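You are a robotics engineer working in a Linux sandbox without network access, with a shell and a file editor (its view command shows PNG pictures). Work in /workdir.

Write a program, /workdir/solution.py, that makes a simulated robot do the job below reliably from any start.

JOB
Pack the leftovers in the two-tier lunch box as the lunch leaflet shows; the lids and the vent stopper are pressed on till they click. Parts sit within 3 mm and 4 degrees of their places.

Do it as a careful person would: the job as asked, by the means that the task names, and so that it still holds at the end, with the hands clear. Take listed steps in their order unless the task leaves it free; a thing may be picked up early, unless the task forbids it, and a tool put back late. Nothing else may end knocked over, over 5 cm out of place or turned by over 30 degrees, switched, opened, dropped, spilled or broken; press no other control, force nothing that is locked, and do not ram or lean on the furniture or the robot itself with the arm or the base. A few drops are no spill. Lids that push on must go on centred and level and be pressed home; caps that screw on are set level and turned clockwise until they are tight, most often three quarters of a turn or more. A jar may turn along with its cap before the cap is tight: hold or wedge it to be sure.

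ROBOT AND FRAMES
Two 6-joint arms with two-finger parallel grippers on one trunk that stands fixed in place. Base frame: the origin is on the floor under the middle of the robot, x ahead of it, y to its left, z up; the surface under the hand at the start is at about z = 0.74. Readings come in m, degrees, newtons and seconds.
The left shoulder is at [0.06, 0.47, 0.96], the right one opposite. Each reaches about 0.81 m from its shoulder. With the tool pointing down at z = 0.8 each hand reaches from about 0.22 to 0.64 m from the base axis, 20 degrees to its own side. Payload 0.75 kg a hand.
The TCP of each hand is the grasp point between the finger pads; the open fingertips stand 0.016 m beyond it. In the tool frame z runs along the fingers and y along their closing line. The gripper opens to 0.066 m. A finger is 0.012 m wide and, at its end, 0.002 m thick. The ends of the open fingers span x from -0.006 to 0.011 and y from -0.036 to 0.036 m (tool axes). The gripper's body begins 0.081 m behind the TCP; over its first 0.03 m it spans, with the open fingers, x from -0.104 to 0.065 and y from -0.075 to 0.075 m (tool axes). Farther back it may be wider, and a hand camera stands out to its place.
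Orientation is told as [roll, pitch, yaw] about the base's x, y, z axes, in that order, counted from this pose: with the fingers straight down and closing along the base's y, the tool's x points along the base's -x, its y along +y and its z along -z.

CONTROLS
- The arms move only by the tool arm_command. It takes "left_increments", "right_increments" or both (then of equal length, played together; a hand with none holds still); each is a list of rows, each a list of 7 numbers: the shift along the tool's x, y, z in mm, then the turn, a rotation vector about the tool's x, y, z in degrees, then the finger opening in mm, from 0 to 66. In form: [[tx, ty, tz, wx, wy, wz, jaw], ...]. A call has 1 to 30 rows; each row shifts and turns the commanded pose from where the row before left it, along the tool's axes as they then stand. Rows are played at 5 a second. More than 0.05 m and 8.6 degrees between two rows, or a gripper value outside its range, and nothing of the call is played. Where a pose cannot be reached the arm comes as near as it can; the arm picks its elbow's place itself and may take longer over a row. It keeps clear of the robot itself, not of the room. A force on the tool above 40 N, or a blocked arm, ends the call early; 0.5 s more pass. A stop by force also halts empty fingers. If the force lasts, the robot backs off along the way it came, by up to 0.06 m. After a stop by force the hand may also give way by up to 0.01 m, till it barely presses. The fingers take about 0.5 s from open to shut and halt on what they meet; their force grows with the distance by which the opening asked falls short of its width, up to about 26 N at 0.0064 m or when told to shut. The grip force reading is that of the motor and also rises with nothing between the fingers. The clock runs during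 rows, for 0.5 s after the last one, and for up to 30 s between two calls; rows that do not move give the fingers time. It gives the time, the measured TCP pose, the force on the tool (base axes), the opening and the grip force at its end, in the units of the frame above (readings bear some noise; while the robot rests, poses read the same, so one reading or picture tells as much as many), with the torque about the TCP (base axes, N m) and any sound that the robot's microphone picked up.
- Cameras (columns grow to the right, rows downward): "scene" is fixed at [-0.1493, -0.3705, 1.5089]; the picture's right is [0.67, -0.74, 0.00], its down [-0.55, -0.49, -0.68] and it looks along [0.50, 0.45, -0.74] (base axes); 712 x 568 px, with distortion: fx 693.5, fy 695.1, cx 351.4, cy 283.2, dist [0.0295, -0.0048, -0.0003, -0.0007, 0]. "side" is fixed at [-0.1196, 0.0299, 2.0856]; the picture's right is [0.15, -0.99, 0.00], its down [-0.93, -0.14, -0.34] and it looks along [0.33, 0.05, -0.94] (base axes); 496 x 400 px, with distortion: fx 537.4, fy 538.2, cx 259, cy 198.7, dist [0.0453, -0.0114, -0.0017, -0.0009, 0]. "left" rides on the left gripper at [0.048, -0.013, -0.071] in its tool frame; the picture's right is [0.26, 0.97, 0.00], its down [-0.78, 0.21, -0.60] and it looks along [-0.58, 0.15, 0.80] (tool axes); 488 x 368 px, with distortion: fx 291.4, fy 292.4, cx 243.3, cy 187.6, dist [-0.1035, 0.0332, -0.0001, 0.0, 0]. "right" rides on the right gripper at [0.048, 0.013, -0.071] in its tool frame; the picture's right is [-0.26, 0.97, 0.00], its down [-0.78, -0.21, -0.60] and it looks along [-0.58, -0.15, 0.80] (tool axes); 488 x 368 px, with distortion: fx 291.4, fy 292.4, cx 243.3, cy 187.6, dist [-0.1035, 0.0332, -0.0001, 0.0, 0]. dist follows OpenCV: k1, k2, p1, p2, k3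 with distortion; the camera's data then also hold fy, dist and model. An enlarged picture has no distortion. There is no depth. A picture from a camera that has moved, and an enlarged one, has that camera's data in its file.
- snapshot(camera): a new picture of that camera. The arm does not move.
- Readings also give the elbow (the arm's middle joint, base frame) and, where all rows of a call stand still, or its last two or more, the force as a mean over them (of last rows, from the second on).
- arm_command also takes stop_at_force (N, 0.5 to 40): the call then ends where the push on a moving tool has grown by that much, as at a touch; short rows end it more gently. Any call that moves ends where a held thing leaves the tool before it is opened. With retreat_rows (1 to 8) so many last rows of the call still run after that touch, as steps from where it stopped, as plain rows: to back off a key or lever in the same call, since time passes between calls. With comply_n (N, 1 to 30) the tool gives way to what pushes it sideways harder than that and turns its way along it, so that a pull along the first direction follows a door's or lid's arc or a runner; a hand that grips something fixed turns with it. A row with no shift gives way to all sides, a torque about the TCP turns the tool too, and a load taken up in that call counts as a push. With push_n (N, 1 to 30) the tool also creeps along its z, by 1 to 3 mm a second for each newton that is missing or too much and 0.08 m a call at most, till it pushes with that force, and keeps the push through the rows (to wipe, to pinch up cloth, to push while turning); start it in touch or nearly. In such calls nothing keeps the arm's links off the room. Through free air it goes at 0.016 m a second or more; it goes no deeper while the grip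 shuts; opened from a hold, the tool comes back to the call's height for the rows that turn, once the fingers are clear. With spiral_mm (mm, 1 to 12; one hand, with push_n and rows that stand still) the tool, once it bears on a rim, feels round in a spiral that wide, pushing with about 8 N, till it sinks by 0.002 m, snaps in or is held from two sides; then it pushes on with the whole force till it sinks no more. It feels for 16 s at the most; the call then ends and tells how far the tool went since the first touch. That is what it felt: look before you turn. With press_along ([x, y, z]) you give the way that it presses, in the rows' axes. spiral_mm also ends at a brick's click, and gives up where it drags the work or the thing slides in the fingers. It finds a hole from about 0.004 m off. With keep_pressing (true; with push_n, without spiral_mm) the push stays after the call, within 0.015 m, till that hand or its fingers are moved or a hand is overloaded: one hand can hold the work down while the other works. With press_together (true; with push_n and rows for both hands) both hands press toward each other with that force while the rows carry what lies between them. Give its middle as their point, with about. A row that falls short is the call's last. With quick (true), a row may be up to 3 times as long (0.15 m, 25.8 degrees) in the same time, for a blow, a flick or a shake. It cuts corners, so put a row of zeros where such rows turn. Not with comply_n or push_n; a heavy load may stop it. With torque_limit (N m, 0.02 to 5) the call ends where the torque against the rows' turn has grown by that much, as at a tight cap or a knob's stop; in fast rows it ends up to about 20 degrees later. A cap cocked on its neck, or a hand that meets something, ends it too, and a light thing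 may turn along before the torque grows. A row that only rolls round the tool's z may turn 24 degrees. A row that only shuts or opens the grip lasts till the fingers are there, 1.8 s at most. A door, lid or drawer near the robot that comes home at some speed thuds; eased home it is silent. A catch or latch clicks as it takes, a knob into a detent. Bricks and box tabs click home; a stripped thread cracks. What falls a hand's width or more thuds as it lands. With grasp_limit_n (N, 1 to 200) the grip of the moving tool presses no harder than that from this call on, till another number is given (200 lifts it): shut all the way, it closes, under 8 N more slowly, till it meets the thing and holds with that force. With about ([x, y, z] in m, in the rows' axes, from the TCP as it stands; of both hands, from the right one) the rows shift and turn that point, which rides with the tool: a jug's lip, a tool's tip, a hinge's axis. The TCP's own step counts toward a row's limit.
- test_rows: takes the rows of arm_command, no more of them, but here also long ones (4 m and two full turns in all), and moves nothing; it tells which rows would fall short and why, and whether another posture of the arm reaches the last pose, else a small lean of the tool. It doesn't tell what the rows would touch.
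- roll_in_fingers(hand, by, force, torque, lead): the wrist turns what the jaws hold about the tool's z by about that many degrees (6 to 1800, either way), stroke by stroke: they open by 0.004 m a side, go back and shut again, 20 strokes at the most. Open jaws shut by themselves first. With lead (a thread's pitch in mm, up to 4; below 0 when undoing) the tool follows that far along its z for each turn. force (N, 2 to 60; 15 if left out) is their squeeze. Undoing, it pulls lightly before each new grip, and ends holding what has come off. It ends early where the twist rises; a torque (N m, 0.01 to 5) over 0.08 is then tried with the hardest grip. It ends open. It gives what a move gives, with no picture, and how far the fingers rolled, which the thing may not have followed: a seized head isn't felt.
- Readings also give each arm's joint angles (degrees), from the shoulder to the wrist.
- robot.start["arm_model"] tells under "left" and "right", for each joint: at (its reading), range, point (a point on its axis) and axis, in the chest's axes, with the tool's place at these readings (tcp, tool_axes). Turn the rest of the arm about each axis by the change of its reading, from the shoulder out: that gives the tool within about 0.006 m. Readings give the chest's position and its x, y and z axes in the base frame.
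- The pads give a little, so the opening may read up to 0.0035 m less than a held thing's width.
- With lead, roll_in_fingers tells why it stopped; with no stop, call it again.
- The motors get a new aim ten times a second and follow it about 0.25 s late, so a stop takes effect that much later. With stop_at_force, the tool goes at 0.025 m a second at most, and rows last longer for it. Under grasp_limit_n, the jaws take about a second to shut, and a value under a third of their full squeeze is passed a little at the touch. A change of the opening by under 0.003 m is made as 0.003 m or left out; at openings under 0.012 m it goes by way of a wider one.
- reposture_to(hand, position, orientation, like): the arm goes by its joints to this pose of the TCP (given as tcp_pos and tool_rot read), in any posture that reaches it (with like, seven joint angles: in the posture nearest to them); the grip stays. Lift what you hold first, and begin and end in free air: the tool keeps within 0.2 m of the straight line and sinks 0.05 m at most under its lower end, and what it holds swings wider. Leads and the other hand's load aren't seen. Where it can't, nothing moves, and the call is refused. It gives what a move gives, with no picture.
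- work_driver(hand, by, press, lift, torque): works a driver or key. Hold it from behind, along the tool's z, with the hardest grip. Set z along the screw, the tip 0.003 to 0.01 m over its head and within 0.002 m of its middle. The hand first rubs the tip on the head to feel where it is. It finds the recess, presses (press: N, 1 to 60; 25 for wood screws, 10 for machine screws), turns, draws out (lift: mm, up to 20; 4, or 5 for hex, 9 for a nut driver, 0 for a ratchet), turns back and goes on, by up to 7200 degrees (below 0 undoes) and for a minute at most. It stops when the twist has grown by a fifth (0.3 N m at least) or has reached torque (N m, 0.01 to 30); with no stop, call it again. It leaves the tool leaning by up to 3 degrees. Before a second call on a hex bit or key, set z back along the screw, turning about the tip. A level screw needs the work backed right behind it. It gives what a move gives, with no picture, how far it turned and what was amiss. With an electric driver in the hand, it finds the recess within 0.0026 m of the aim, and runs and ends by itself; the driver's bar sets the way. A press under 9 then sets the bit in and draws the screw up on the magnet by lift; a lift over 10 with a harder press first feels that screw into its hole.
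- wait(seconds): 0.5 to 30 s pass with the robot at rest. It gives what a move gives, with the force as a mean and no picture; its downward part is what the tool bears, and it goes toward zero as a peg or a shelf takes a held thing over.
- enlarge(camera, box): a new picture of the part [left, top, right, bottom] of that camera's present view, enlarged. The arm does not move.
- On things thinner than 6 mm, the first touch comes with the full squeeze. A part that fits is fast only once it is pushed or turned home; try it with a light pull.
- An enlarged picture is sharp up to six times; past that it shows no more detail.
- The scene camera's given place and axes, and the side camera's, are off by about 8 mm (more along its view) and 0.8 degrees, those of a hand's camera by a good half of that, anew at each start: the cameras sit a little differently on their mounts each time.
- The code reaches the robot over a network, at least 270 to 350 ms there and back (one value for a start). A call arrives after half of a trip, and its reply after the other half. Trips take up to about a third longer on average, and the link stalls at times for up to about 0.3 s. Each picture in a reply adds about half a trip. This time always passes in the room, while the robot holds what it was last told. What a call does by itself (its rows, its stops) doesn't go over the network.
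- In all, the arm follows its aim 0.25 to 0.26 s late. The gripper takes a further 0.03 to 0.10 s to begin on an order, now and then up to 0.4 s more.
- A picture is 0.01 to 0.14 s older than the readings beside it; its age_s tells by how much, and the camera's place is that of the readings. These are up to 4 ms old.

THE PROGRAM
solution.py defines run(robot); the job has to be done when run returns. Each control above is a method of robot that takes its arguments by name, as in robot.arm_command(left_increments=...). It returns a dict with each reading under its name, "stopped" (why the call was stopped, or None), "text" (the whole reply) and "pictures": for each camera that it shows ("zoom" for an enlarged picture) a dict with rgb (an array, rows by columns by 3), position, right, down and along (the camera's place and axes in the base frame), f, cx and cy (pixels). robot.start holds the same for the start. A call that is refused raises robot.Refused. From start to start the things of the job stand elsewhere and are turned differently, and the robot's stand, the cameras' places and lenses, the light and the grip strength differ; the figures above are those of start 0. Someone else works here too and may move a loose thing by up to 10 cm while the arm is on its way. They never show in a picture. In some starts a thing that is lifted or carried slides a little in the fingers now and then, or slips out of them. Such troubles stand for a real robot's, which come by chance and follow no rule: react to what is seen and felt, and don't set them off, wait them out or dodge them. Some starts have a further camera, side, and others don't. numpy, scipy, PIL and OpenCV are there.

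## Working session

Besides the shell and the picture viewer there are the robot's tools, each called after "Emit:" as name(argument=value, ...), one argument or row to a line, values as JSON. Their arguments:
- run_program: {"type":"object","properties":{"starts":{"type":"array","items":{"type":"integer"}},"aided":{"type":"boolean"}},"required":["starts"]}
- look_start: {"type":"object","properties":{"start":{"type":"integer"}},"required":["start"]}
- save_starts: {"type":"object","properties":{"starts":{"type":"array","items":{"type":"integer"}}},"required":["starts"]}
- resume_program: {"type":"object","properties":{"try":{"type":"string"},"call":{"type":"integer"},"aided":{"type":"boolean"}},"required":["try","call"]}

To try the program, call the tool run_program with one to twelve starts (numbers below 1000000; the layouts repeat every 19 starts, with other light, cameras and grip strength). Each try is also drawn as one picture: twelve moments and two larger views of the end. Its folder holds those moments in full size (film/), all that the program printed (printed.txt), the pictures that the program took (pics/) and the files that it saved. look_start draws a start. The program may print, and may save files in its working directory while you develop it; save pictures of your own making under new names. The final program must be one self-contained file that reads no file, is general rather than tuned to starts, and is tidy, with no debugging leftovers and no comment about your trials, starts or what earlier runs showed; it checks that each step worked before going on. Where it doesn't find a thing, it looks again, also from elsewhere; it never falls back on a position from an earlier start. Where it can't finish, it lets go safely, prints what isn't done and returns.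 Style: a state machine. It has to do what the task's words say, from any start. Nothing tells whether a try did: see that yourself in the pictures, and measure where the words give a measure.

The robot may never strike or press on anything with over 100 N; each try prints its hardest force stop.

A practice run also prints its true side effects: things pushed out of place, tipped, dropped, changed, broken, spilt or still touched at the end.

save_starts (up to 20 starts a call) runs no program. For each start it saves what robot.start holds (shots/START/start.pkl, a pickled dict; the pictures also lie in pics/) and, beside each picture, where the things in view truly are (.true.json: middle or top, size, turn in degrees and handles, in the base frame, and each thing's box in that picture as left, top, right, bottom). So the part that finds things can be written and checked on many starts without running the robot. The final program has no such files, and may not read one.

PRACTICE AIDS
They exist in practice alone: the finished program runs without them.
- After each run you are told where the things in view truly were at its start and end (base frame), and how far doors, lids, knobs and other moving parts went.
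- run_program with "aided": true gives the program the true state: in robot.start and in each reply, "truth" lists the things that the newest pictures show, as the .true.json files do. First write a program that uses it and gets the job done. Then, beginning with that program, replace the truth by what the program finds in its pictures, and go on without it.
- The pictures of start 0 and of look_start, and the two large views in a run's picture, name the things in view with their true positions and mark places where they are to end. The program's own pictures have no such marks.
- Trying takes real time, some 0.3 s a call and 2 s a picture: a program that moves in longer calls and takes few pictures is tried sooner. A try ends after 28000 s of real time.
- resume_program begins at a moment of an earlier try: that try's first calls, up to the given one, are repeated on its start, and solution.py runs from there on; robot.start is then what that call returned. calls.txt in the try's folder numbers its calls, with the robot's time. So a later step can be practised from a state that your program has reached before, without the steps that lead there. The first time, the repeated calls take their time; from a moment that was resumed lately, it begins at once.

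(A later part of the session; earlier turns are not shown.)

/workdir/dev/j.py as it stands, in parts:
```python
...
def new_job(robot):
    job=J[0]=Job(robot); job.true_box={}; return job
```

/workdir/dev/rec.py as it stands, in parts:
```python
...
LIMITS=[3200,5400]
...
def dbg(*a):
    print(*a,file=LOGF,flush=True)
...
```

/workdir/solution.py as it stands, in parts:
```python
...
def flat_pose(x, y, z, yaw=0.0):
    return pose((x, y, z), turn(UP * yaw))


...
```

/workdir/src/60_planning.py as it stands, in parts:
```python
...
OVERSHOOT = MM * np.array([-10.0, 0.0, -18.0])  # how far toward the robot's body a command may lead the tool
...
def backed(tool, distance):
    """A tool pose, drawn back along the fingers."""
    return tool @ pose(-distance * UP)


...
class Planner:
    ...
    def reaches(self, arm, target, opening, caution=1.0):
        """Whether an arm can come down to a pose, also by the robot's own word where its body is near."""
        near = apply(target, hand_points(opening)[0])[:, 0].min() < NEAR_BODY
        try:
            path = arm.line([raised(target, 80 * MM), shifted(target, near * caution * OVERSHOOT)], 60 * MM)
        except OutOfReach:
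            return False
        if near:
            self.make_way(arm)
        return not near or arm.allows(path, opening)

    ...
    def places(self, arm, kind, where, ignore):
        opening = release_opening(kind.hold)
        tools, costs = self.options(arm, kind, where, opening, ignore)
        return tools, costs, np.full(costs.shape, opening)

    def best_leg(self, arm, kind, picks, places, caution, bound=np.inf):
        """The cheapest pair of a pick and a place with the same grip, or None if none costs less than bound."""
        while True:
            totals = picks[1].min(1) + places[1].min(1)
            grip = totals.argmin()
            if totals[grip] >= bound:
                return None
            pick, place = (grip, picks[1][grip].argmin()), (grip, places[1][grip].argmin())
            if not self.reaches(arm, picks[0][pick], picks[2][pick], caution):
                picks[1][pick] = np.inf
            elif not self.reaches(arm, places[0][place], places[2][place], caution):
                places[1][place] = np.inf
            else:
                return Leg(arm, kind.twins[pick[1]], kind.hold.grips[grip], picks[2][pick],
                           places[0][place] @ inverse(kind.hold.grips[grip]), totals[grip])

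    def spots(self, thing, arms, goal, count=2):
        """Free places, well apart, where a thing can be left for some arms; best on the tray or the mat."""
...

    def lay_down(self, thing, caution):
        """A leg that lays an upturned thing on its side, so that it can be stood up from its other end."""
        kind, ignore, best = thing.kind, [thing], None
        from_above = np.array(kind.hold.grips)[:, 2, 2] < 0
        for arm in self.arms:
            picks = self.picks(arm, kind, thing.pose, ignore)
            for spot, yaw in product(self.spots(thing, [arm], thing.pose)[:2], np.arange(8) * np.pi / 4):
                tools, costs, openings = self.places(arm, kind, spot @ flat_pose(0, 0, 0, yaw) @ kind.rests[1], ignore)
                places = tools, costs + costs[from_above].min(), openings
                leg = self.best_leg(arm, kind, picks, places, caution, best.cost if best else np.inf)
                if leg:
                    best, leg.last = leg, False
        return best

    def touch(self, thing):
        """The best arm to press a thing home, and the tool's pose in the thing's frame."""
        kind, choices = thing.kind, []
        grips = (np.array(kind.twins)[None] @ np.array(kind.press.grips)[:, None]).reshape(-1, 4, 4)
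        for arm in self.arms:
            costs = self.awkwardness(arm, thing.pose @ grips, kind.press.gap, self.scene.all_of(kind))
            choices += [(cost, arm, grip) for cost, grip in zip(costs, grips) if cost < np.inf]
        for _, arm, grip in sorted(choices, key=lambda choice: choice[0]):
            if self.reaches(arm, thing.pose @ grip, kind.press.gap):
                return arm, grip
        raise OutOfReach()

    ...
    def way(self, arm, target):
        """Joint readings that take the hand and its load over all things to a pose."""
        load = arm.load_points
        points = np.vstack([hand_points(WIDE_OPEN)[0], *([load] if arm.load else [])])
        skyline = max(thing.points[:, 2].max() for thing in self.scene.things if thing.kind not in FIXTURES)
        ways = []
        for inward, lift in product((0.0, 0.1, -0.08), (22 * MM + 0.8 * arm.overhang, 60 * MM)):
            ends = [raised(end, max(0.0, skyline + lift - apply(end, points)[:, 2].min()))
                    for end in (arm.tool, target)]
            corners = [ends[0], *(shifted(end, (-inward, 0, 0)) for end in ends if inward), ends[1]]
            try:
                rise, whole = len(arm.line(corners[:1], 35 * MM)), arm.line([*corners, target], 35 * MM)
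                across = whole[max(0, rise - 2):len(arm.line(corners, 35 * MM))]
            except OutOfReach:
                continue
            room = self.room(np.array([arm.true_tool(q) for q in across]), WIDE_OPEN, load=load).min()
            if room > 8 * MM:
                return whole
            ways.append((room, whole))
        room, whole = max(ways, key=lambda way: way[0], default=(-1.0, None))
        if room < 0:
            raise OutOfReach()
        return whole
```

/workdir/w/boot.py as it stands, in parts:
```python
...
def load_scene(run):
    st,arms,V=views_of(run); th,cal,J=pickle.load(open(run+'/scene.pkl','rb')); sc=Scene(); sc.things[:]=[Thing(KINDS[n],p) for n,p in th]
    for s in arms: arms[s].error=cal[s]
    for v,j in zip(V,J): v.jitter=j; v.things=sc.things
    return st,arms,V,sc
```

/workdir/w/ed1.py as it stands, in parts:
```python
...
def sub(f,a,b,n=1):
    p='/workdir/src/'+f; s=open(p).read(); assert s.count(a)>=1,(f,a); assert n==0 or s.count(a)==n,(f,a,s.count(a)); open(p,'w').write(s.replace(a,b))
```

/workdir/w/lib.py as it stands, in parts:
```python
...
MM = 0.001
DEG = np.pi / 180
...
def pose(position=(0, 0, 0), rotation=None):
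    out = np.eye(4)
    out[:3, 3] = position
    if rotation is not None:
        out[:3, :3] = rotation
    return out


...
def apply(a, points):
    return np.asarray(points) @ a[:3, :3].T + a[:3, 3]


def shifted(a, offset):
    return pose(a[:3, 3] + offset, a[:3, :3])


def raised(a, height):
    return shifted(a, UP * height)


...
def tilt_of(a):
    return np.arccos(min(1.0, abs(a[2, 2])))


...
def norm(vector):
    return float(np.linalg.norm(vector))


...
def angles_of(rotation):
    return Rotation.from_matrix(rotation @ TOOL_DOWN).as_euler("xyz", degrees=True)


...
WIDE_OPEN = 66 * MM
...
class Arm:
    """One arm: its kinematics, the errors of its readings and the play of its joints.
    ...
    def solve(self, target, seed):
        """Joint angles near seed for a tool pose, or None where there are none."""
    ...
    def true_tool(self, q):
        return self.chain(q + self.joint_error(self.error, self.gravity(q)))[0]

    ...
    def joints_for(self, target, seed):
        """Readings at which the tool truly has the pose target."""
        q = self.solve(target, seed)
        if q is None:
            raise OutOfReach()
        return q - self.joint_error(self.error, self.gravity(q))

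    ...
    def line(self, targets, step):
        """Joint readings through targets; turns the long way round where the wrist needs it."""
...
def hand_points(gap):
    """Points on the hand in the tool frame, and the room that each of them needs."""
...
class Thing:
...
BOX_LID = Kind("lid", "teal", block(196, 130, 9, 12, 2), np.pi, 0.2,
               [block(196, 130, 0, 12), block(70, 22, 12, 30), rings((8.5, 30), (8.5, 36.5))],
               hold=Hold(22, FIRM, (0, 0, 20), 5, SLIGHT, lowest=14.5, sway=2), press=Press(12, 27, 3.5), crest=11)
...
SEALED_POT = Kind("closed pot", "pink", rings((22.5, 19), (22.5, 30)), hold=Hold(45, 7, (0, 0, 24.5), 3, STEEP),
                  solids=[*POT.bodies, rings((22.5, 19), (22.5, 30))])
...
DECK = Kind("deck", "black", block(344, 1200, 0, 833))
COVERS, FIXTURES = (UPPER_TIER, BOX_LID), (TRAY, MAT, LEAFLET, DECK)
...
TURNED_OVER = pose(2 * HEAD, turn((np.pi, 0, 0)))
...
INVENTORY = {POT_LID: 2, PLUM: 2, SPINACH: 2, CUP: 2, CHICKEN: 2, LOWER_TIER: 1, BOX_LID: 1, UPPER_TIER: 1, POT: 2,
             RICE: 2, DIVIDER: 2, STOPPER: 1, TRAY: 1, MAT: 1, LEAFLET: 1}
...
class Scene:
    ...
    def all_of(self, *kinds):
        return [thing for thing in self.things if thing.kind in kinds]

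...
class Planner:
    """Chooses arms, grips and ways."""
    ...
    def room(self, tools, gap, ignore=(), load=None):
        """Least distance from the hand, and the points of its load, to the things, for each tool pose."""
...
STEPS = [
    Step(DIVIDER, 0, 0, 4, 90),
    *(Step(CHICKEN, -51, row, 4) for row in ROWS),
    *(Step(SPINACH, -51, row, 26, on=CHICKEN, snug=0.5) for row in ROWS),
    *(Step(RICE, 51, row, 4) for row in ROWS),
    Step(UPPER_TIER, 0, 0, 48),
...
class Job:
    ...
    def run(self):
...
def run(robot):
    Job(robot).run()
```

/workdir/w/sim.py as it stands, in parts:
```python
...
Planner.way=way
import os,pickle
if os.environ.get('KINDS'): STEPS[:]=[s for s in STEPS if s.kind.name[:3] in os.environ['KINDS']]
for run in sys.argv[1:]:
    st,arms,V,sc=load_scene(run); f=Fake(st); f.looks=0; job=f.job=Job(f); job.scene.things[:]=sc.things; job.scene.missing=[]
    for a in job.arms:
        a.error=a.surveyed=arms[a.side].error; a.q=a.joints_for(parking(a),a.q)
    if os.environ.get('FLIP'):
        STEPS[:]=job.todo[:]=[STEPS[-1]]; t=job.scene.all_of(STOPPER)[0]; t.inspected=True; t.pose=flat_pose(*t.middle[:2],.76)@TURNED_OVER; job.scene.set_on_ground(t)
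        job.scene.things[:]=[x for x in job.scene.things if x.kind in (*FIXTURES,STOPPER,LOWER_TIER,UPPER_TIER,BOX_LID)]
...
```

```bash
cd /workdir && cat > w/t85.py <<'EOF'
from boot import *
import pickle
KINDS={k.name:k for k in [*INVENTORY,DECK,SEALED_POT]}
st,arms,V,sc=load_scene('runs/013_start7')
T,side,q,err,target,load=pickle.load(open('w/way_013_start7.pkl','rb'))
sc.things[:]=[Thing(KINDS[n],p) for n,p,k in T]
arm=arms[side]; arm.q=q; arm.error=err; pl=Planner(sc,[arm])
print([(t.kind.name,np.round(t.middle*1e3)) for t in sc.things])
points=hand_points(WIDE_OPEN)[0]
skyline = max(thing.points[:, 2].max() for thing in sc.things if thing.kind not in FIXTURES)
print(target[:3,3],angles_of(target[:3,:3]),pl.room(np.array([target]),WIDE_OPEN),np.round(arm.joints_for(target,q)/DEG),np.round(arm.limits/DEG).T)
for inward, lift in product((0.0, 0.1, -0.08), (22 * MM, 60 * MM)):
    ends = [raised(end, max(0.0, skyline + lift - apply(end, points)[:, 2].min())) for end in (arm.tool, target)]
    corners = [ends[0], *(shifted(end, (-inward, 0, 0)) for end in ends if inward), ends[1]]
    try:
        whole=arm.line([*corners, target], 35 * MM); print(inward,lift,np.round(pl.room(np.array([arm.true_tool(q) for q in whole]), WIDE_OPEN)*1e3))
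    except OutOfReach: print(inward,lift,'oor',ends[1][:3,3],arm.solve(ends[1],q) is not None and np.round(arm.solve(ends[1],q)/DEG))
EOF
timeout 100 python3 w/t85.py
```

```text
[('deck', array([  0.,   0., 416.])), ('lower tier', array([434., 219., 768.])), ('lid', array([434., 219., 853.])), ('upper tier', array([434., 219., 816.])), ('tray', array([399., -43., 747.])), ('mat', array([405., 501., 747.])), ('leaflet', array([595., 278., 871.])), ('vent stopper', array([ 283., -144.,  754.]))]
[ 0.28 -0.04  0.87] [-0. 38. 90.] [0.02] [ 67.  62.  30. -12. 121. -26.] [[-175. -104.    2. -175.    5. -175.]
 [ 175.   70.  178.  175.  126.  175.]]
0.0 0.022 oor [ 0.28 -0.04  0.91] [ 68.  63.  23. -17. 128. -29.]
0.0 0.06 oor [ 0.28 -0.04  0.94] False
0.1 0.022 oor [ 0.28 -0.04  0.91] [ 68.  63.  23. -17. 128. -29.]
0.1 0.06 oor [ 0.28 -0.04  0.94] False
-0.08 0.022 oor [ 0.28 -0.04  0.91] [ 68.  63.  23. -17. 128. -29.]
-0.08 0.06 oor [ 0.28 -0.04  0.94] False
```

```bash
cd /workdir/w && cat > ed2.py <<'EOF'
from ed1 import sub
s=open('../src/60_planning.py').read()
a=s.index('    def lay_down'); b=s.index('    def touch')
sub('60_planning.py',s[a:b],'''    def lay_down(self, thing, caution):
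        """A leg that lays an upturned thing on its side, in such a way that it can be stood up afterwards."""
        kind, ignore, best = thing.kind, [thing], None
        for arm in self.arms:
            picks = self.picks(arm, kind, thing.pose, ignore)
            for spot in self.spots(thing, [arm], thing.pose)[:2] if picks[1].min() < np.inf else ():
                standing = self.places(arm, kind, spot, ignore)
                for yaw in np.arange(8) * np.pi / 4:
                    lying, bound = spot @ flat_pose(0, 0, 0, yaw) @ kind.rests[1], best.cost if best else np.inf
                    onward = self.best_leg(arm, kind, self.picks(arm, kind, lying, ignore), standing,
                                           caution, bound - picks[1].min())
                    leg = onward and self.best_leg(arm, kind, picks, self.places(arm, kind, lying, ignore),
                                                   caution, bound - onward.cost)
                    if leg:
                        best, leg.last = leg, False
                        leg.cost += onward.cost
        return best

''')
sub('60_planning.py','''        ways = []
        for inward, lift in product((0.0, 0.1, -0.08), (22 * MM + 0.8 * arm.overhang, 60 * MM)):
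''','''        ways, over = [], product((0.0, 0.1, -0.08), (22 * MM + 0.8 * arm.overhang, 60 * MM))
        for inward, lift in (*over, (0.0, -20 * MM), (0.0, -60 * MM)):  # a leaning hand may not get as high
''')
sub('60_planning.py','''            if totals[grip] >= bound:
''','''            if not totals[grip] < bound:
''')
EOF
python3 ed2.py; cd ..; ./build.sh; awk 'length>120' solution.py; (CAP=35 FLIP=2 timeout 280 w/par.sh w/sim.py runs/013_start{0,2,3,4,7,9,11,12,16,18} runs/018_start{1,13,17,18}; CAP=35 FLIP=1 timeout 280 w/par.sh w/sim.py runs/013_start{0,2,3,4,7,9,11,12,16,18} runs/018_start{1,13,17,18}) | grep -v "^The\|maxrss"
```

```text
013_start0 40s calls 14 looks 6 tests 49 rows 142 NONENONENONE
013_start2 52s calls 14 looks 6 tests 97 rows 166 NONENONENONE
013_start3 10s calls 84 looks 18 tests 22 rows 465 r23/40°>l14/44°>l1/10°ven 
013_start4 12s calls 85 looks 18 tests 29 rows 462 r22/40°>r16/44°>l2/10°ven 
013_start7 37s calls 18 looks 9 tests 80 rows 180 NONENONENONENONE
013_start9 10s calls 85 looks 18 tests 42 rows 437 r23/38°>r15/44°>l1/10°ven 
013_start11 9s calls 85 looks 18 tests 16 rows 493 r22/40°>r16/52°>l2/20°ven 
013_start12 7s calls 84 looks 18 tests 17 rows 420 l22/38°>l15/44°>l1/10°ven 
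013_start16 7s calls 89 looks 18 tests 12 rows 450 l21/38°>l13/52°>l0/0°ven 
013_start18 8s calls 86 looks 18 tests 22 rows 468 r24/40°>r21/52°>r2/10°ven 
   OutOfReach approach vent stopper ['approach', 'close_in', 'move', 'line', 'stretch']
   OutOfReach approach vent stopper ['approach', 'close_in', 'move', 'line', 'stretch']
   OutOfReach approach vent stopper ['approach', 'close_in', 'move', 'line', 'stretch']
   OutOfReach approach vent stopper ['approach', 'close_in', 'move', 'line', 'stretch']
   OutOfReach approach vent stopper ['approach', 'close_in', 'move', 'line', 'stretch']
   OutOfReach approach vent stopper ['approach', 'close_in', 'move', 'line', 'stretch']
Not done: vent stopper
018_start1 25s calls 52 looks 10 tests 54 rows 502 r25/40°>r16/44°>r17/44°>r18/44°>r19/44°>r19/44°>r23/44°>
018_start13 10s calls 87 looks 18 tests 31 rows 477 r24/40°>l14/44°>l1/10°ven 
018_start17 10s calls 85 looks 18 tests 46 rows 451 r25/47°>l14/44°>l1/10°ven 
018_start18 9s calls 86 looks 18 tests 22 rows 468 r24/40°>r21/52°>r2/10°ven 
013_start0 9s calls 85 looks 18 tests 54 rows 463 r21/46°>r13/52°>l0/0°ven 
013_start2 7s calls 85 looks 18 tests 48 rows 502 r22/52°>r15/44°>l2/10°ven 
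013_start3 5s calls 85 looks 18 tests 12 rows 433 r21/38°>r13/44°>l0/0°ven 
013_start4 6s calls 85 looks 18 tests 23 rows 444 r21/46°>r15/44°>l2/10°ven 
013_start7 5s calls 85 looks 18 tests 20 rows 437 r21/38°>r13/44°>l0/0°ven 
013_start9 6s calls 85 looks 18 tests 50 rows 477 r22/46°>r14/52°>l1/10°ven 
013_start11 4s calls 85 looks 18 tests 10 rows 458 r21/46°>r16/52°>l2/20°ven 
013_start12 5s calls 85 looks 18 tests 27 rows 469 r22/38°>r15/44°>r1/10°ven 
013_start16 6s calls 85 looks 18 tests 25 rows 437 r21/38°>r13/44°>l0/0°ven 
013_start18 7s calls 85 looks 18 tests 58 rows 491 r22/46°>r16/44°>r2/10°ven 
018_start1 7s calls 85 looks 18 tests 42 rows 433 r23/54°>r17/52°>l1/10°ven 
018_start13 8s calls 85 looks 18 tests 44 rows 463 r22/46°>r13/52°>l0/0°ven 
018_start17 7s calls 85 looks 18 tests 48 rows 462 r22/46°>r13/52°>l0/0°ven 
018_start18 7s calls 85 looks 18 tests 57 rows 491 r22/46°>r16/44°>r2/10°ven 
```

```bash
cd /workdir && cat > w/t86.py <<'EOF'
import sys; sys.path.insert(0,'w')
s=open('w/sim.py').read()
s=s.replace("import os,pickle","""import os,pickle
_st=Arm.stretch
def stretch(arm,start,target,q,step):
    try: return _st(arm,start,target,q,step)
    except OutOfReach:
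        if arm.robot.job.name=='approach': print('  oor',np.round(start[:3,3]*1e3),np.round(angles_of(start[:3,:3])),np.round(q/DEG),'->',np.round(target[:3,3]*1e3),np.round(angles_of(target[:3,:3])),(lambda x: x is not None and np.round(x/DEG))(arm.solve(target,q)))
        raise
Arm.stretch=stretch""")
exec(s)
EOF
CAP=13 FLIP=2 timeout 100 python3 w/t86.py runs/018_start1 | head -20
```

```text
  oor [ 429. -130.  860.] [ -21.  -44. -165.] [  30.   66.   31.   36.  117. -151.] -> [389. -87. 786.] [ -21.  -44. -165.] [  36.   68.   40.   36.  104. -151.]
  oor [ 429. -130.  860.] [ -21.  -44. -165.] [  30.   66.   31.   36.  117. -151.] -> [ 409. -108.  823.] [-21. -44.  15.] [  63.   37.   96.  -62.   55. -261.]
   OutOfReach approach vent stopper ['approach', 'close_in', 'move', 'line', 'stretch', 'stretch']
  oor [ 429. -130.  860.] [ -21.  -44. -165.] [  30.   66.   31.   36.  117. -151.] -> [389. -87. 786.] [ -21.  -44. -165.] [  36.   68.   40.   36.  104. -151.]
  oor [ 429. -130.  860.] [ -21.  -44. -165.] [  30.   66.   31.   36.  117. -151.] -> [ 409. -108.  823.] [-21. -44.  15.] [  63.   37.   96.  -62.   55. -261.]
   OutOfReach approach vent stopper ['approach', 'close_in', 'move', 'line', 'stretch', 'stretch']
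018_start1 13s calls 28 looks 6 tests 25 rows 214 r25/40°>r16/44°>r17/44°>
maxrss MB 266
```

```bash
cd /workdir/w && cat > ed2.py <<'EOF'
from ed1 import sub
sub('60_planning.py','''        try:
            path = arm.line([raised(target, 80 * MM), shifted(target, near * caution * OVERSHOOT)], 60 * MM)
''','''        stations = raised(target, 80 * MM), backed(target, 24 * MM), shifted(target, near * caution * OVERSHOOT)
        try:
            path = arm.line(stations, 60 * MM)
''')
EOF
python3 ed2.py; cd ..; cat > dev/x_flip.py <<'EOF'
def exp(robot):
    c=[np.round(np.array(u['centre'][:2])*1e3) for u in robot.start['truth'] if u['name']=='lower lunch box tier']
    flip=any(norm(c[0]-p)<1.5 for p in ((329,91),(430,224),(473,84),(387,4)))
    if flip:
        STEPS[:]=[STEPS[-1]]; LIMITS[0]=700
    job=new_job(robot)
    if flip:
        fool=[0]
        def claim_box():
            job.box=job.scene.all_of(BOX_LID)[0]; job.box.packed=True; return job.choose
        job.claim_box=claim_box
        plan,sees,grasp=job.plan,job.eyes.sees_stem,job.grasp
        def plan2():
            if fool[0]==0 and tilt_of(job.thing.pose)<.5: fool[0]=1; job.thing.pose=job.thing.pose@TURNED_OVER
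            return plan()
        def grasp2():
            if fool[0]==1: fool[0]=2
            return grasp()
        def sees2(t):
            r=sees(t); dbg('  STEM',r,t.upturned); return r or fool[0]==1
        job.plan,job.grasp,job.eyes.sees_stem=plan2,grasp2,sees2
    job.run()
    raise SystemError('dev end')
EOF
./build.sh dev/j.py dev/x_flip.py; (CAP=30 FLIP=2 timeout 60 python3 w/sim.py runs/018_start1; CAP=100 timeout 400 w/par.sh w/sim.py runs/013_start{0,2,3,4,7,9,11,12,16,18} runs/018_start{1,13,17,18}) | grep -v "^The\|maxrss" | cut -c1-420
```

```text
018_start1 32s calls 7 looks 3 tests 23 rows 75 NONENONE
013_start0 37s calls 858 looks 215 tests 253 rows 4507 l0/0°div r7/17°>l2/14°chi r8/17°>l3/14°chi l0/7°spi l2/21°spi r3/0°>l0/0°ric r3/0°>l0/0°ric l0/0°upp l0/0°div r3/0°>l0/0°sau r3/0°>l0/0°sau r4/10°>l0/0°pot clo r4/10°>l0/0°pot clo r4/10°>l0/0°flu r5/10°>l0/0°flu r3/0°>l0/0°plu r3/0°>l0/0°plu l0/0°lid r4/10°>l0/0°ven 
013_start2 29s calls 772 looks 195 tests 141 rows 4386 l0/0°div r8/14°>l4/17°chi r8/14°>l3/17°chi l1/12°spi r4/0°>l1/12°spi r3/12°ric r1/0°ric l0/0°upp l13/38°>l0/0°div r4/0°>l1/10°sau r4/0°>l1/10°sau r5/0°>l2/0°pot clo r5/0°>l2/0°pot clo r4/20°flu r1/10°flu r3/10°plu r1/10°plu l0/0°lid r4/20°ven 
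013_start3 25s calls 838 looks 211 tests 46 rows 4385 l0/0°div l2/14°chi r6/0°>l3/14°chi l1/7°spi l3/21°spi r3/0°>l0/0°ric r3/0°>l0/0°ric l0/0°upp l0/0°div r4/10°>l0/0°sau r3/0°>l0/0°sau r3/0°>l0/0°pot clo r3/0°>l0/0°pot clo r7/20°>l0/0°flu r11/36°>l0/0°flu r3/0°>l0/0°plu r3/0°>l0/0°plu l0/0°lid r3/0°>l0/0°ven 
013_start4 26s calls 752 looks 191 tests 120 rows 4067 l0/0°div l8/12°>l2/14°chi r7/14°>l3/17°chi l1/12°spi r4/0°>l1/12°spi r2/12°ric r1/0°ric l0/0°upp l0/0°div r4/0°>l1/10°sau r4/0°>l1/10°sau r4/0°>l1/10°pot clo r4/0°>l1/10°pot clo r3/10°flu r4/20°flu r2/10°plu r1/10°plu l0/0°lid r3/20°ven 
013_start7 18s calls 717 looks 187 tests 30 rows 3474 l0/0°div l2/17°chi l4/17°chi l0/7°spi l0/7°spi l2/12°ric r3/0°>l0/0°ric l0/0°upp l0/0°div l0/0°sau l2/10°sau r3/0°>l0/0°pot clo r3/0°>l0/0°pot clo l5/20°flu l5/28°flu r4/10°>l0/0°plu r3/0°>l0/0°plu l0/0°lid r3/0°>l0/0°ven 
013_start9 39s calls 840 looks 211 tests 296 rows 4475 l0/0°div r9/14°>l4/14°chi r10/17°>l3/14°chi l1/12°spi r4/0°>l1/12°spi r4/0°>l1/12°ric r4/0°>l1/12°ric l0/0°upp l0/0°div l2/20°sau r4/0°>l1/10°sau r2/20°pot clo r4/0°>l1/10°pot clo r4/0°>l1/10°flu r5/0°>l1/10°flu r4/0°>l1/10°plu r4/0°>l1/10°plu l0/0°lid r4/10°>l1/10°ven 
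013_start11 25s calls 821 looks 207 tests 38 rows 4616 l0/0°div l4/17°chi r9/0°>l5/17°chi l4/21°spi r5/0°>l2/12°spi r5/0°>l2/20°ric r5/0°>l2/12°ric l0/0°upp l0/0°div r5/0°>l2/20°sau r5/0°>l2/20°sau r7/0°>l4/10°pot clo r7/0°>l4/10°pot clo r6/10°>l2/20°flu r7/20°>l2/10°flu r6/28°plu r4/20°plu l1/10°lid r5/0°>l2/20°ven 
013_start12 20s calls 643 looks 167 tests 53 rows 3944 l0/0°div r4/14°chi r11/14°>r3/17°chi r1/7°spi r1/7°spi r1/7°ric r2/20°ric l0/0°upp l0/0°div r0/0°sau r1/10°sau r0/0°pot clo r1/10°pot clo r1/10°flu r3/20°flu r1/10°plu r4/20°plu l1/10°lid r2/10°ven 
013_start16 26s calls 799 looks 203 tests 63 rows 4168 l0/0°div l3/14°chi r5/0°>l2/14°chi l0/7°spi l1/12°spi r3/0°>l0/0°ric r3/0°>l0/0°ric l0/0°upp l0/0°div l1/10°sau l3/20°sau r3/0°>l0/0°pot clo r3/0°>l0/0°pot clo r4/10°>l0/0°flu r7/28°>l0/0°flu r3/0°>l0/0°plu r3/0°>l0/0°plu l0/0°lid r3/0°>l0/0°ven 
013_start18 18s calls 645 looks 167 tests 57 rows 3893 l0/0°div r4/17°chi r5/0°>r2/14°chi r0/7°spi r1/7°spi r1/12°ric r3/20°ric l0/0°upp l0/0°div r0/0°sau r1/10°sau r0/0°pot clo r1/10°pot clo r1/10°flu r3/20°flu r2/10°plu r5/20°plu l0/0°lid r2/10°ven 
018_start1 27s calls 755 looks 191 tests 110 rows 4299 l0/0°div r11/20°>l3/14°chi r10/17°>l3/17°chi l1/12°spi r4/0°>l1/12°spi r2/12°ric r1/0°ric l0/0°upp l0/0°div r4/0°>l1/10°sau r4/0°>l1/10°sau r15/0°>l3/0°pot clo r15/0°>l3/0°pot clo r3/10°flu r1/10°flu r2/10°plu r1/10°plu l0/0°lid r4/20°ven 
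018_start13 38s calls 858 looks 215 tests 321 rows 4447 l0/0°div r7/14°>l2/14°chi r7/14°>l3/14°chi l0/7°spi l3/21°spi r3/0°>l0/0°ric r3/0°>l0/0°ric l0/0°upp l0/0°div r3/0°>l0/0°sau r3/0°>l0/0°sau r4/10°>l0/0°pot clo r4/10°>l0/0°pot clo r4/10°>l0/0°flu r6/20°>l0/0°flu r3/0°>l0/0°plu r3/0°>l0/0°plu l0/0°lid r4/10°>l0/0°ven 
018_start17 37s calls 857 looks 215 tests 287 rows 4602 l0/0°div r7/14°>l2/14°chi r7/14°>l3/14°chi l0/7°spi l2/21°spi r3/0°>l0/0°ric r3/0°>l0/0°ric l0/0°upp l0/0°div r3/0°>l0/0°sau r3/0°>l0/0°sau r3/0°>l0/0°pot clo r3/0°>l0/0°pot clo r4/10°>l0/0°flu r4/10°>l0/0°flu r3/0°>l0/0°plu r3/0°>l0/0°plu l0/0°lid r3/0°>l0/0°ven 
018_start18 18s calls 644 looks 167 tests 56 rows 3888 l0/0°div r4/17°chi r5/0°>r2/14°chi r0/7°spi r1/7°spi r1/12°ric r3/20°ric l0/0°upp l0/0°div r0/0°sau r1/10°sau r0/0°pot clo r1/10°pot clo r1/10°flu r3/20°flu r2/10°plu r5/20°plu l0/0°lid r2/10°ven 
```

```bash
cd /workdir && rm -rf src_ctx13b && cp -r src src_ctx13b; tail -30 solution.py | head -8
```

```text
        if name=='check': dbg('  others',*('%s %s %s;'%(t.kind.name[:3],rel(job,t)[:-8],truth_rel(job,t)[5:-12]) for t in job.contents() if norm((inverse(job.box.pose)@t.pose)[:2,3])>.02 and norm(np.abs((inverse(job.box.pose)@t.pose)[:2,3])-(.051,.031))>.002))
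        return nxt
    new.__name__=name; setattr(Job,name,new)
for _n in 'survey sweep search find_box claim_box choose plan preview approach grasp carry set_down release press check tick_off audit recover dropped put_back let_go finish report'.split():
    if hasattr(Job,_n): state_hook(_n)
def new_job(robot):
    job=J[0]=Job(robot); job.true_box={}; return job
def exp(robot):
```

Emit:
run_program(
  starts=[1012,1016,1010,1020,1021,1022,1023,1024,1011,1014,1018,1019],
  aided=true,
)

```text
start 1012: the simulator could not run this start; take another

start 1016: the simulator could not run this start; take another

start 1010: the simulator could not run this start; take another

start 1020: the simulator could not run this start; take another

start 1021: the simulator could not run this start; take another

start 1022: the simulator could not run this start; take another

start 1023: the simulator could not run this start; take another

start 1024: the simulator could not run this start; take another

start 1011: the simulator could not run this start; take another

start 1014: the simulator could not run this start; take another

start 1018: the simulator could not run this start; take another

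start 1019: the simulator could not run this start; take another
```

```bash
cd /workdir; ls -d runs/032* 2>/dev/null; ls -la runs/032_start1012 2>/dev/null; df -h /workdir /tmp | cat; du -sh runs; free -m; ps aux --sort=-%cpu | head -5
```

```text
Filesystem      Size  Used Avail Use% Mounted on
/dev/vda        252G  8.3G   73G  11% /
/dev/vda        252G  8.3G   73G  11% /
6.6G	runs
               total        used        free      shared  buff/cache   available
Mem:            3984         311        3737          13         119        3673
Swap:              0           0           0
USER       PID %CPU %MEM    VSZ   RSS TTY      STAT START   TIME COMMAND
root         1  0.4  0.3  67564 15540 ?        S<Ll Jan01  11:53 /process_api --firecracker-init --addr 0.0.0.0:2024 --max-ws-buffer-size 32768 --block-local-connections --log-vsock-port 5002 --control-vsock-port 5001 --listen-vsock-port 2024 --tcp-readiness-only --auth-required
root     17613  0.0  0.0      0     0 ?        I    01:30   0:04 [kworker/1:2-mm_percpu_wq]
root        51  0.0  0.0      0     0 ?        S    Jan01   0:54 [kswapd0]
```

Emit:
run_program(
  starts=[1011,1014,1018,1019],
  aided=true,
)

```text
start 1011: the program crashed; ended at 403 s after 219 calls; force stops 0; side effects: none; picture: runs/034_start1011/film.png
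truly, at the start (base frame, m): lower lunch box tier middle [0.329, 0.091, 0.767], turned -90.0 degrees; upper lunch box tier middle [0.426, 0.32, 0.771], turned -90.0 degrees; divider middle [0.27, 0.463, 0.762], turned -90.0 degrees; leftover chicken piece middle [0.233, -0.105, 0.755], turned -95.0 degrees; leftover spinach clump middle [0.306, -0.088, 0.752], turned -90.0 degrees; rice ball middle [0.306, -0.222, 0.76], turned -90.0 degrees; sauce pot middle [0.44, -0.075, 0.757], turned 167.0 degrees; fluted cup middle [0.545, -0.19, 0.751], turned -80.0 degrees; small plum middle [0.444, -0.24, 0.759], turned 9.0 degrees; divider middle [0.426, 0.463, 0.762], turned -90.0 degrees; leftover chicken piece middle [0.233, -0.21, 0.755], turned -85.0 degrees; leftover spinach clump middle [0.29, -0.151, 0.752], turned -163.0 degrees; rice ball middle [0.306, -0.292, 0.76], turned -10.0 degrees; sauce pot middle [0.4, -0.16, 0.757], turned 36.0 degrees; fluted cup middle [0.646, -0.242, 0.751], turned -9.0 degrees; small plum middle [0.463, -0.296, 0.759], turned -90.0 degrees
truly, at the end (base frame, m): lower lunch box tier middle [0.329, 0.091, 0.767], turned -90.0 degrees; upper lunch box tier middle [0.426, 0.32, 0.771], turned -90.0 degrees; divider middle [0.27, 0.463, 0.762], turned -90.0 degrees; leftover chicken piece middle [0.233, -0.105, 0.755], turned -95.0 degrees; leftover spinach clump middle [0.306, -0.088, 0.752], turned -90.0 degrees; rice ball middle [0.306, -0.222, 0.76], turned -90.0 degrees; sauce pot middle [0.44, -0.075, 0.757], turned 167.0 degrees; fluted cup middle [0.545, -0.19, 0.751], turned -80.0 degrees; small plum middle [0.444, -0.24, 0.759], turned 9.0 degrees; divider middle [0.426, 0.463, 0.762], turned -90.0 degrees; leftover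 chicken piece middle [0.233, -0.21, 0.755], turned -85.0 degrees; leftover spinach clump middle [0.29, -0.151, 0.752], turned -163.0 degrees; rice ball middle [0.306, -0.292, 0.76], turned -10.0 degrees; sauce pot middle [0.4, -0.16, 0.757], turned 36.0 degrees; fluted cup middle [0.646, -0.242, 0.751], turned -9.0 degrees; small plum middle [0.463, -0.296, 0.759], turned -90.0 degrees
The lunch box is packed.
Traceback (most recent call last):
  File "solution.py", line 2150, in run
    try: exp(robot)
         ~~~^^^^^^^
  File "solution.py", line 2265, in exp
    raise SystemError('dev end')
SystemError: dev end

start 1014: the program crashed; ended at 629 s after 324 calls; force stops 0; side effects: none; picture: runs/034_start1014/film.png
truly, at the start (base frame, m): lower lunch box tier middle [0.43, 0.224, 0.767], turned -94.0 degrees; upper lunch box tier middle [0.476, 0.47, 0.771], turned -90.0 degrees; divider middle [0.32, 0.613, 0.762], turned -90.0 degrees; leftover chicken piece middle [0.283, 0.045, 0.755], turned -95.0 degrees; leftover spinach clump middle [0.356, 0.062, 0.752], turned -90.0 degrees; rice ball middle [0.356, -0.072, 0.76], turned -90.0 degrees; sauce pot middle [0.434, 0.062, 0.757], turned -90.0 degrees; fluted cup middle [0.513, 0.06, 0.755], turned -90.0 degrees; small plum middle [0.513, -0.084, 0.759], turned -90.0 degrees; divider middle [0.466, 0.624, 0.762], turned -106.0 degrees; leftover chicken piece middle [0.283, -0.06, 0.755], turned -85.0 degrees; leftover spinach clump middle [0.384, 0.015, 0.752], turned -8.0 degrees; rice ball middle [0.334, -0.146, 0.76], turned -157.0 degrees; sauce pot middle [0.434, -0.006, 0.757], turned -90.0 degrees; fluted cup middle [0.513, -0.014, 0.755], turned -90.0 degrees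; small plum middle [0.513, -0.146, 0.759], turned -90.0 degrees
truly, at the end (base frame, m): lower lunch box tier middle [0.43, 0.224, 0.767], turned -94.0 degrees; upper lunch box tier middle [0.476, 0.47, 0.771], turned -90.0 degrees; divider middle [0.32, 0.613, 0.762], turned -90.0 degrees; leftover chicken piece middle [0.283, 0.045, 0.755], turned -95.0 degrees; leftover spinach clump middle [0.356, 0.062, 0.752], turned -90.0 degrees; rice ball middle [0.354, -0.072, 0.76], turned -93.0 degrees; sauce pot middle [0.434, 0.062, 0.757], turned -90.0 degrees; fluted cup middle [0.513, 0.06, 0.755], turned -90.0 degrees; small plum middle [0.513, -0.084, 0.759], turned -90.0 degrees; divider middle [0.466, 0.624, 0.762], turned -106.0 degrees; leftover chicken piece middle [0.283, -0.06, 0.755], turned -85.0 degrees; leftover spinach clump middle [0.384, 0.015, 0.752], turned -8.0 degrees; rice ball middle [0.334, -0.146, 0.76], turned -157.0 degrees; sauce pot middle [0.434, -0.006, 0.757], turned -90.0 degrees; fluted cup middle [0.513, -0.014, 0.755], turned -90.0 degrees; small plum middle [0.513, -0.146, 0.759], turned -90.0 degrees
Not done: vent stopper
Traceback (most recent call last):
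  File "solution.py", line 2150, in run
    try: exp(robot)
         ~~~^^^^^^^
  File "solution.py", line 2265, in exp
    raise SystemError('dev end')
SystemError: dev end

start 1018: the program crashed; ended at 488 s after 212 calls; force stops 0; side effects: none; picture: runs/034_start1018/film.png
truly, at the start (base frame, m): lower lunch box tier middle [0.473, 0.084, 0.767], turned -96.0 degrees; upper lunch box tier middle [0.526, 0.32, 0.771], turned -90.0 degrees; divider middle [0.37, 0.463, 0.762], turned -90.0 degrees; leftover chicken piece middle [0.333, -0.105, 0.755], turned -95.0 degrees; leftover spinach clump middle [0.406, -0.088, 0.752], turned -90.0 degrees; rice ball middle [0.406, -0.222, 0.76], turned -90.0 degrees; sauce pot middle [0.462, -0.081, 0.757], turned -33.0 degrees; fluted cup middle [0.637, -0.203, 0.751], turned 77.0 degrees; small plum middle [0.563, -0.234, 0.759], turned -90.0 degrees; divider middle [0.526, 0.463, 0.762], turned -90.0 degrees; leftover chicken piece middle [0.333, -0.21, 0.755], turned -85.0 degrees; leftover spinach clump middle [0.406, -0.156, 0.752], turned -10.0 degrees; rice ball middle [0.406, -0.292, 0.76], turned -10.0 degrees; sauce pot middle [0.484, -0.156, 0.757], turned -90.0 degrees; fluted cup middle [0.563, -0.164, 0.755], turned -90.0 degrees; small plum middle [0.569, -0.318, 0.759], turned -134.0 degrees
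truly, at the end (base frame, m): lower lunch box tier middle [0.473, 0.084, 0.767], turned -96.0 degrees; upper lunch box tier middle [0.526, 0.32, 0.771], turned -90.0 degrees; divider middle [0.37, 0.463, 0.762], turned -90.0 degrees; leftover chicken piece middle [0.33, -0.106, 0.755], turned -96.0 degrees; leftover spinach clump middle [0.406, -0.088, 0.752], turned -90.0 degrees; rice ball middle [0.406, -0.222, 0.76], turned -90.0 degrees; sauce pot middle [0.462, -0.081, 0.757], turned -33.0 degrees; fluted cup middle [0.637, -0.203, 0.751], turned 77.0 degrees; small plum middle [0.563, -0.234, 0.759], turned -90.0 degrees; divider middle [0.526, 0.463, 0.762], turned -90.0 degrees; leftover chicken piece middle [0.333, -0.21, 0.755], turned -85.0 degrees; leftover spinach clump middle [0.406, -0.156, 0.752], turned -10.0 degrees; rice ball middle [0.406, -0.292, 0.76], turned -10.0 degrees; sauce pot middle [0.484, -0.156, 0.757], turned -90.0 degrees; fluted cup middle [0.563, -0.164, 0.755], turned -90.0 degrees; small plum middle [0.569, -0.318, 0.759], turned -134.0 degrees
The lunch box is packed.
Traceback (most recent call last):
  File "solution.py", line 2150, in run
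    try: exp(robot)
         ~~~^^^^^^^
  File "solution.py", line 2265, in exp
    raise SystemError('dev end')
SystemError: dev end

start 1019: the program crashed; ended at 482 s after 309 calls; force stops 0; side effects: lb rice0 broken; picture: runs/034_start1019/film.png
truly, at the start (base frame, m): lower lunch box tier middle [0.387, 0.004, 0.767], turned 174.0 degrees; upper lunch box tier middle [0.426, 0.27, 0.771], turned -90.0 degrees; divider middle [0.27, 0.413, 0.762], turned -90.0 degrees; leftover chicken piece middle [0.233, -0.155, 0.755], turned -95.0 degrees; leftover spinach clump middle [0.306, -0.138, 0.752], turned -90.0 degrees; rice ball middle [0.306, -0.272, 0.76], turned -90.0 degrees; sauce pot middle [0.384, -0.138, 0.757], turned -90.0 degrees; fluted cup middle [0.561, -0.263, 0.751], turned -179.0 degrees; small plum middle [0.463, -0.284, 0.759], turned -90.0 degrees; divider middle [0.426, 0.413, 0.762], turned -90.0 degrees; leftover chicken piece middle [0.233, -0.26, 0.755], turned -85.0 degrees; leftover spinach clump middle [0.306, -0.206, 0.752], turned -10.0 degrees; rice ball middle [0.306, -0.342, 0.76], turned -10.0 degrees; sauce pot middle [0.384, -0.206, 0.757], turned -90.0 degrees; fluted cup middle [0.463, -0.214, 0.755], turned -90.0 degrees; small plum middle [0.463, -0.346, 0.759], turned -90.0 degrees
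truly, at the end (base frame, m): lower lunch box tier middle [0.387, 0.004, 0.767], turned 174.0 degrees; upper lunch box tier middle [0.426, 0.27, 0.771], turned -90.0 degrees; divider middle [0.27, 0.413, 0.762], turned -90.0 degrees; leftover chicken piece middle [0.233, -0.155, 0.755], turned -95.0 degrees; leftover spinach clump middle [0.306, -0.138, 0.752], turned -90.0 degrees; rice ball middle [0.311, -0.268, 0.758], turned -93.0 degrees; sauce pot middle [0.384, -0.138, 0.757], turned -90.0 degrees; fluted cup middle [0.561, -0.263, 0.751], turned -179.0 degrees; small plum middle [0.463, -0.284, 0.759], turned -90.0 degrees; divider middle [0.426, 0.413, 0.762], turned -90.0 degrees; leftover chicken piece middle [0.233, -0.26, 0.755], turned -85.0 degrees; leftover spinach clump middle [0.306, -0.206, 0.752], turned -10.0 degrees; rice ball middle [0.306, -0.342, 0.76], turned -10.0 degrees; sauce pot middle [0.384, -0.206, 0.757], turned -90.0 degrees; fluted cup middle [0.463, -0.214, 0.755], turned -90.0 degrees; small plum middle [0.463, -0.346, 0.759], turned -90.0 degrees
The lunch box is packed.
Traceback (most recent call last):
  File "solution.py", line 2150, in run
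    try: exp(robot)
         ~~~^^^^^^^
  File "solution.py", line 2265, in exp
    raise SystemError('dev end')
SystemError: dev end
```

```bash
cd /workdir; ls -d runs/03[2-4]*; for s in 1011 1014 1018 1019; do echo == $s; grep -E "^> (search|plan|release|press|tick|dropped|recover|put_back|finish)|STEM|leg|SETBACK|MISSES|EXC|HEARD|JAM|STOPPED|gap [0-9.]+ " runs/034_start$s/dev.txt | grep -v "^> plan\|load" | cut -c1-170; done
```

```text
runs/033_start1010
runs/033_start1011
runs/033_start1012
runs/033_start1014
runs/033_start1016
runs/033_start1018
runs/033_start1019
runs/033_start1020
runs/033_start1021
runs/033_start1022
runs/033_start1023
runs/033_start1024
runs/034_start1011
runs/034_start1014
runs/034_start1018
runs/034_start1019
== 1011
> search vent stopper call 36 t=144
  leg right relay cost 21.5 pick [ -0.    44.   -19.51] place [ 264.04 -306.03  767.06] [ 21.09 -44.01  70.48] open 35 cpu 7.7
  STEM False True
  gap 19.4 (0.0 0.0 -0.7|0.0 0.0 0.0)
> release vent stopper call 108 t=226
  leg right relay cost 21.9 pick [-0.   38.   85.49] place [348.43 -86.64 769.68] [  0.   -52.    74.79] open 27 cpu 1.6
  MISSES vent stopper 0.62 1.00 [ 256.98 -300.23  754.39] []
  SETBACK 1 approach vent stopper -> search call 126
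> search vent stopper call 126 t=247
  SETBACK 2 plan vent stopper -> approach call 146
  leg right relay cost 18.5 pick [ 23.52 -49.57  67.89] place [362.46 -80.37 765.72] [  0.    38.   -15.21] open 35 cpu 1.6
  gap 19.4 (0.8 0.0 -0.7|0.0 0.0 0.0)
> release vent stopper call 166 t=304
  leg left last cost 2.1 pick [  0.   -20.   -60.21] place [268.77 324.11 800.7 ] [ -0.   -20.   -60.21] open 35 cpu 0.4
  STEM False False
  gap 19.7 (-0.5 0.0 0.3|0.0 0.0 0.0)
> release vent stopper call 193 t=353
> press vent stopper call 196 t=356
  HEARD 208 snap
> tick_off vent stopper call 216 t=386
> finish  call 216 t=386
== 1014
> search vent stopper call 36 t=144
  leg right relay cost 21.4 pick [ -0.   -52.    94.13] place [ 269.43 -135.09  764.23] [ 0.   38.   94.13] open 35 cpu 2.0
  STEM False True
  gap 19.4 (-0.0 0.0 0.1|0.0 0.0 0.0)
> release vent stopper call 76 t=215
  leg right relay cost 14.5 pick [ 23.52 -49.57  75.8 ] place [325.31 -14.76 765.72] [  0.    38.   -30.35] open 35 cpu 2.4
  gap 19.7 (1.2 0.0 0.1|0.0 0.0 0.0)
> release vent stopper call 108 t=266
  leg left last cost 0.0 pick [  0.     0.   -60.35] place [328.89 467.89 799.43] [ 0.   -0.   -0.27] open 35 cpu 0.5
  STEM True False
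  SETBACK 1 approach vent stopper -> plan2 call 121
  SETBACK 2 plan vent stopper -> search call 143
> search vent stopper call 143 t=308
  leg left last cost 0.1 pick [ 0.    0.   25.49] place [330.13 467.17 799.42] [  0.    -0.   -15.59] open 35 cpu 0.4
  STEM True False
  SETBACK 3 approach vent stopper -> plan2 call 162
  SETBACK 4 plan vent stopper -> approach call 168
  leg right relay cost 30.1 pick [ -0.   -44.   161.95] place [ 284.54 -138.2   761.95] [  0.    46.   -93.05] open 35 cpu 2.2
  STEM True True
  gap 19.7 (0.2 0.0 -0.0|0.0 0.0 0.0)
> release vent stopper call 190 t=400
  SETBACK 5 plan vent stopper -> approach call 203
  leg right relay cost 22.6 pick [  0.   -46.   -93.05] place [ 273.28 -141.34  764.7 ] [  0.    44.   -75.62] open 35 cpu 2.6
  EXC OutOfReach  ['approach', 'close_in', 'travel', 'way']
  SETBACK 6 approach vent stopper -> recover call 203
> recover vent stopper call 203 t=414
  SETBACK 7 plan vent stopper -> approach call 218
  leg right relay cost 22.2 pick [  0.   -46.   -93.05] place [ 269.91 -141.75  764.7 ] [ -0.    44.   -90.62] open 35 cpu 2.5
  EXC OutOfReach  ['approach', 'close_in', 'travel', 'way']
  SETBACK 8 approach vent stopper -> recover call 218
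> recover vent stopper call 218 t=425
  SETBACK 9 plan vent stopper -> approach call 233
  leg left relay cost 23.3 pick [  0.   -46.   -93.05] place [285.19 139.25 760.7 ] [ 0.   44.   89.38] open 35 cpu 2.5
  gap 19.7 (0.0 0.0 0.5|0.0 0.0 0.0)
> release vent stopper call 255 t=482
  leg left last cost 0.9 pick [ 0.    0.   29.38] place [328.2  464.93 799.41] [  0.     0.   -60.62] open 35 cpu 0.4
  STEM False False
  gap 19.7 (-0.0 0.0 0.4|0.0 0.0 0.0)
> release vent stopper call 284 t=530
  HEARD 286 thud
> press vent stopper call 287 t=535
  MISSES vent stopper 0.00 1.00 [326.6  468.24 782.88] []
  SETBACK 10 press vent stopper -> search call 289
> search vent stopper call 289 t=538
  SETBACK 11 plan vent stopper -> finish call 321
> finish vent stopper call 321 t=572
== 1018
> search vent stopper call 36 t=143
  leg right relay cost 20.7 pick [ -0.    44.   -61.08] place [ 444.69 -269.54  767.5 ] [  0.   -46.   133.92] open 35 cpu 2.0
  STEM False True
  gap 19.4 (0.2 0.0 1.0|0.0 0.0 0.0)
> release vent stopper call 63 t=210
  leg right relay cost 18.8 pick [  0.   -46.   -46.08] place [ 360.81 -120.5   764.7 ] [  0.    44.   119.03] open 35 cpu 1.7
  gap 20.0 (0.4 0.0 -0.3|0.0 0.0 0.0)
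> release vent stopper call 90 t=256
  leg left last cost 5.5 pick [ -0.   -28.   -45.97] place [367.5  318.34 800.77] [  0.   -28.   -45.97] open 35 cpu 0.4
  STEM True False
  SETBACK 1 approach vent stopper -> plan2 call 103
  SETBACK 2 plan vent stopper -> approach call 115
  leg right relay cost 24.8 pick [ -0.   -44.   -14.92] place [ 334.68 -291.02  761.95] [   0.     46.   -104.92] open 35 cpu 3.0
  STEM True True
  gap 19.7 (0.5 0.0 0.2|0.0 0.0 0.0)
> release vent stopper call 135 t=324
  SETBACK 3 plan vent stopper -> approach call 143
  leg right relay cost 20.6 pick [   0.    -46.   -104.92] place [ 360.84 -120.49  764.7 ] [  0.   44.  118.9] open 35 cpu 1.8
  gap 19.4 (-0.5 0.0 0.7|0.0 0.0 0.0)
> release vent stopper call 160 t=373
  leg left last cost 6.1 pick [  0.  -28.  -61.1] place [367.83 319.18 800.73] [  0.  -28.  -61.1] open 35 cpu 0.4
  STEM False False
  gap 19.4 (0.8 0.0 -0.1|0.0 0.0 0.0)
> release vent stopper call 186 t=420
> press vent stopper call 189 t=423
  HEARD 202 snap
> tick_off vent stopper call 209 t=451
> finish  call 209 t=451
== 1019
> search vent stopper call 36 t=141
  leg right relay cost 25.2 pick [ -0.   44.  -44.9] place [ 255.46 -355.19  767.06] [ 21.09 -44.01  75.1 ] open 35 cpu 7.4
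  STEM False True
  gap 19.4 (0.4 0.0 -0.3|0.0 0.0 0.0)
> release vent stopper call 121 t=231
  leg right relay cost 20.2 pick [-23.52 -49.57 -71.57] place [ 278.63 -129.38  765.72] [ -0.    38.   -14.04] open 35 cpu 6.2
  SETBACK 1 grasp vent stopper -> search call 185
  gap 66.0 None
> search vent stopper call 185 t=293
  SETBACK 2 plan vent stopper -> approach call 231
  leg right relay cost 21.0 pick [ -18.78   36.49 -103.13] place [ 347.1  -149.84  769.68] [  0.   -52.   120.96] open 35 cpu 4.8
  gap 19.2 (0.3 0.0 0.4|0.0 0.0 0.0)
> release vent stopper call 251 t=371
  leg left last cost 6.1 pick [  0.   -28.   -44.04] place [264.36 276.13 800.98] [   0.    -28.   -119.04] open 35 cpu 0.6
  STEM False False
  gap 19.4 (0.5 0.0 0.6|0.0 0.0 0.0)
> release vent stopper call 281 t=421
> press vent stopper call 284 t=424
  HEARD 298 snap
> tick_off vent stopper call 306 t=455
> finish  call 306 t=455
```

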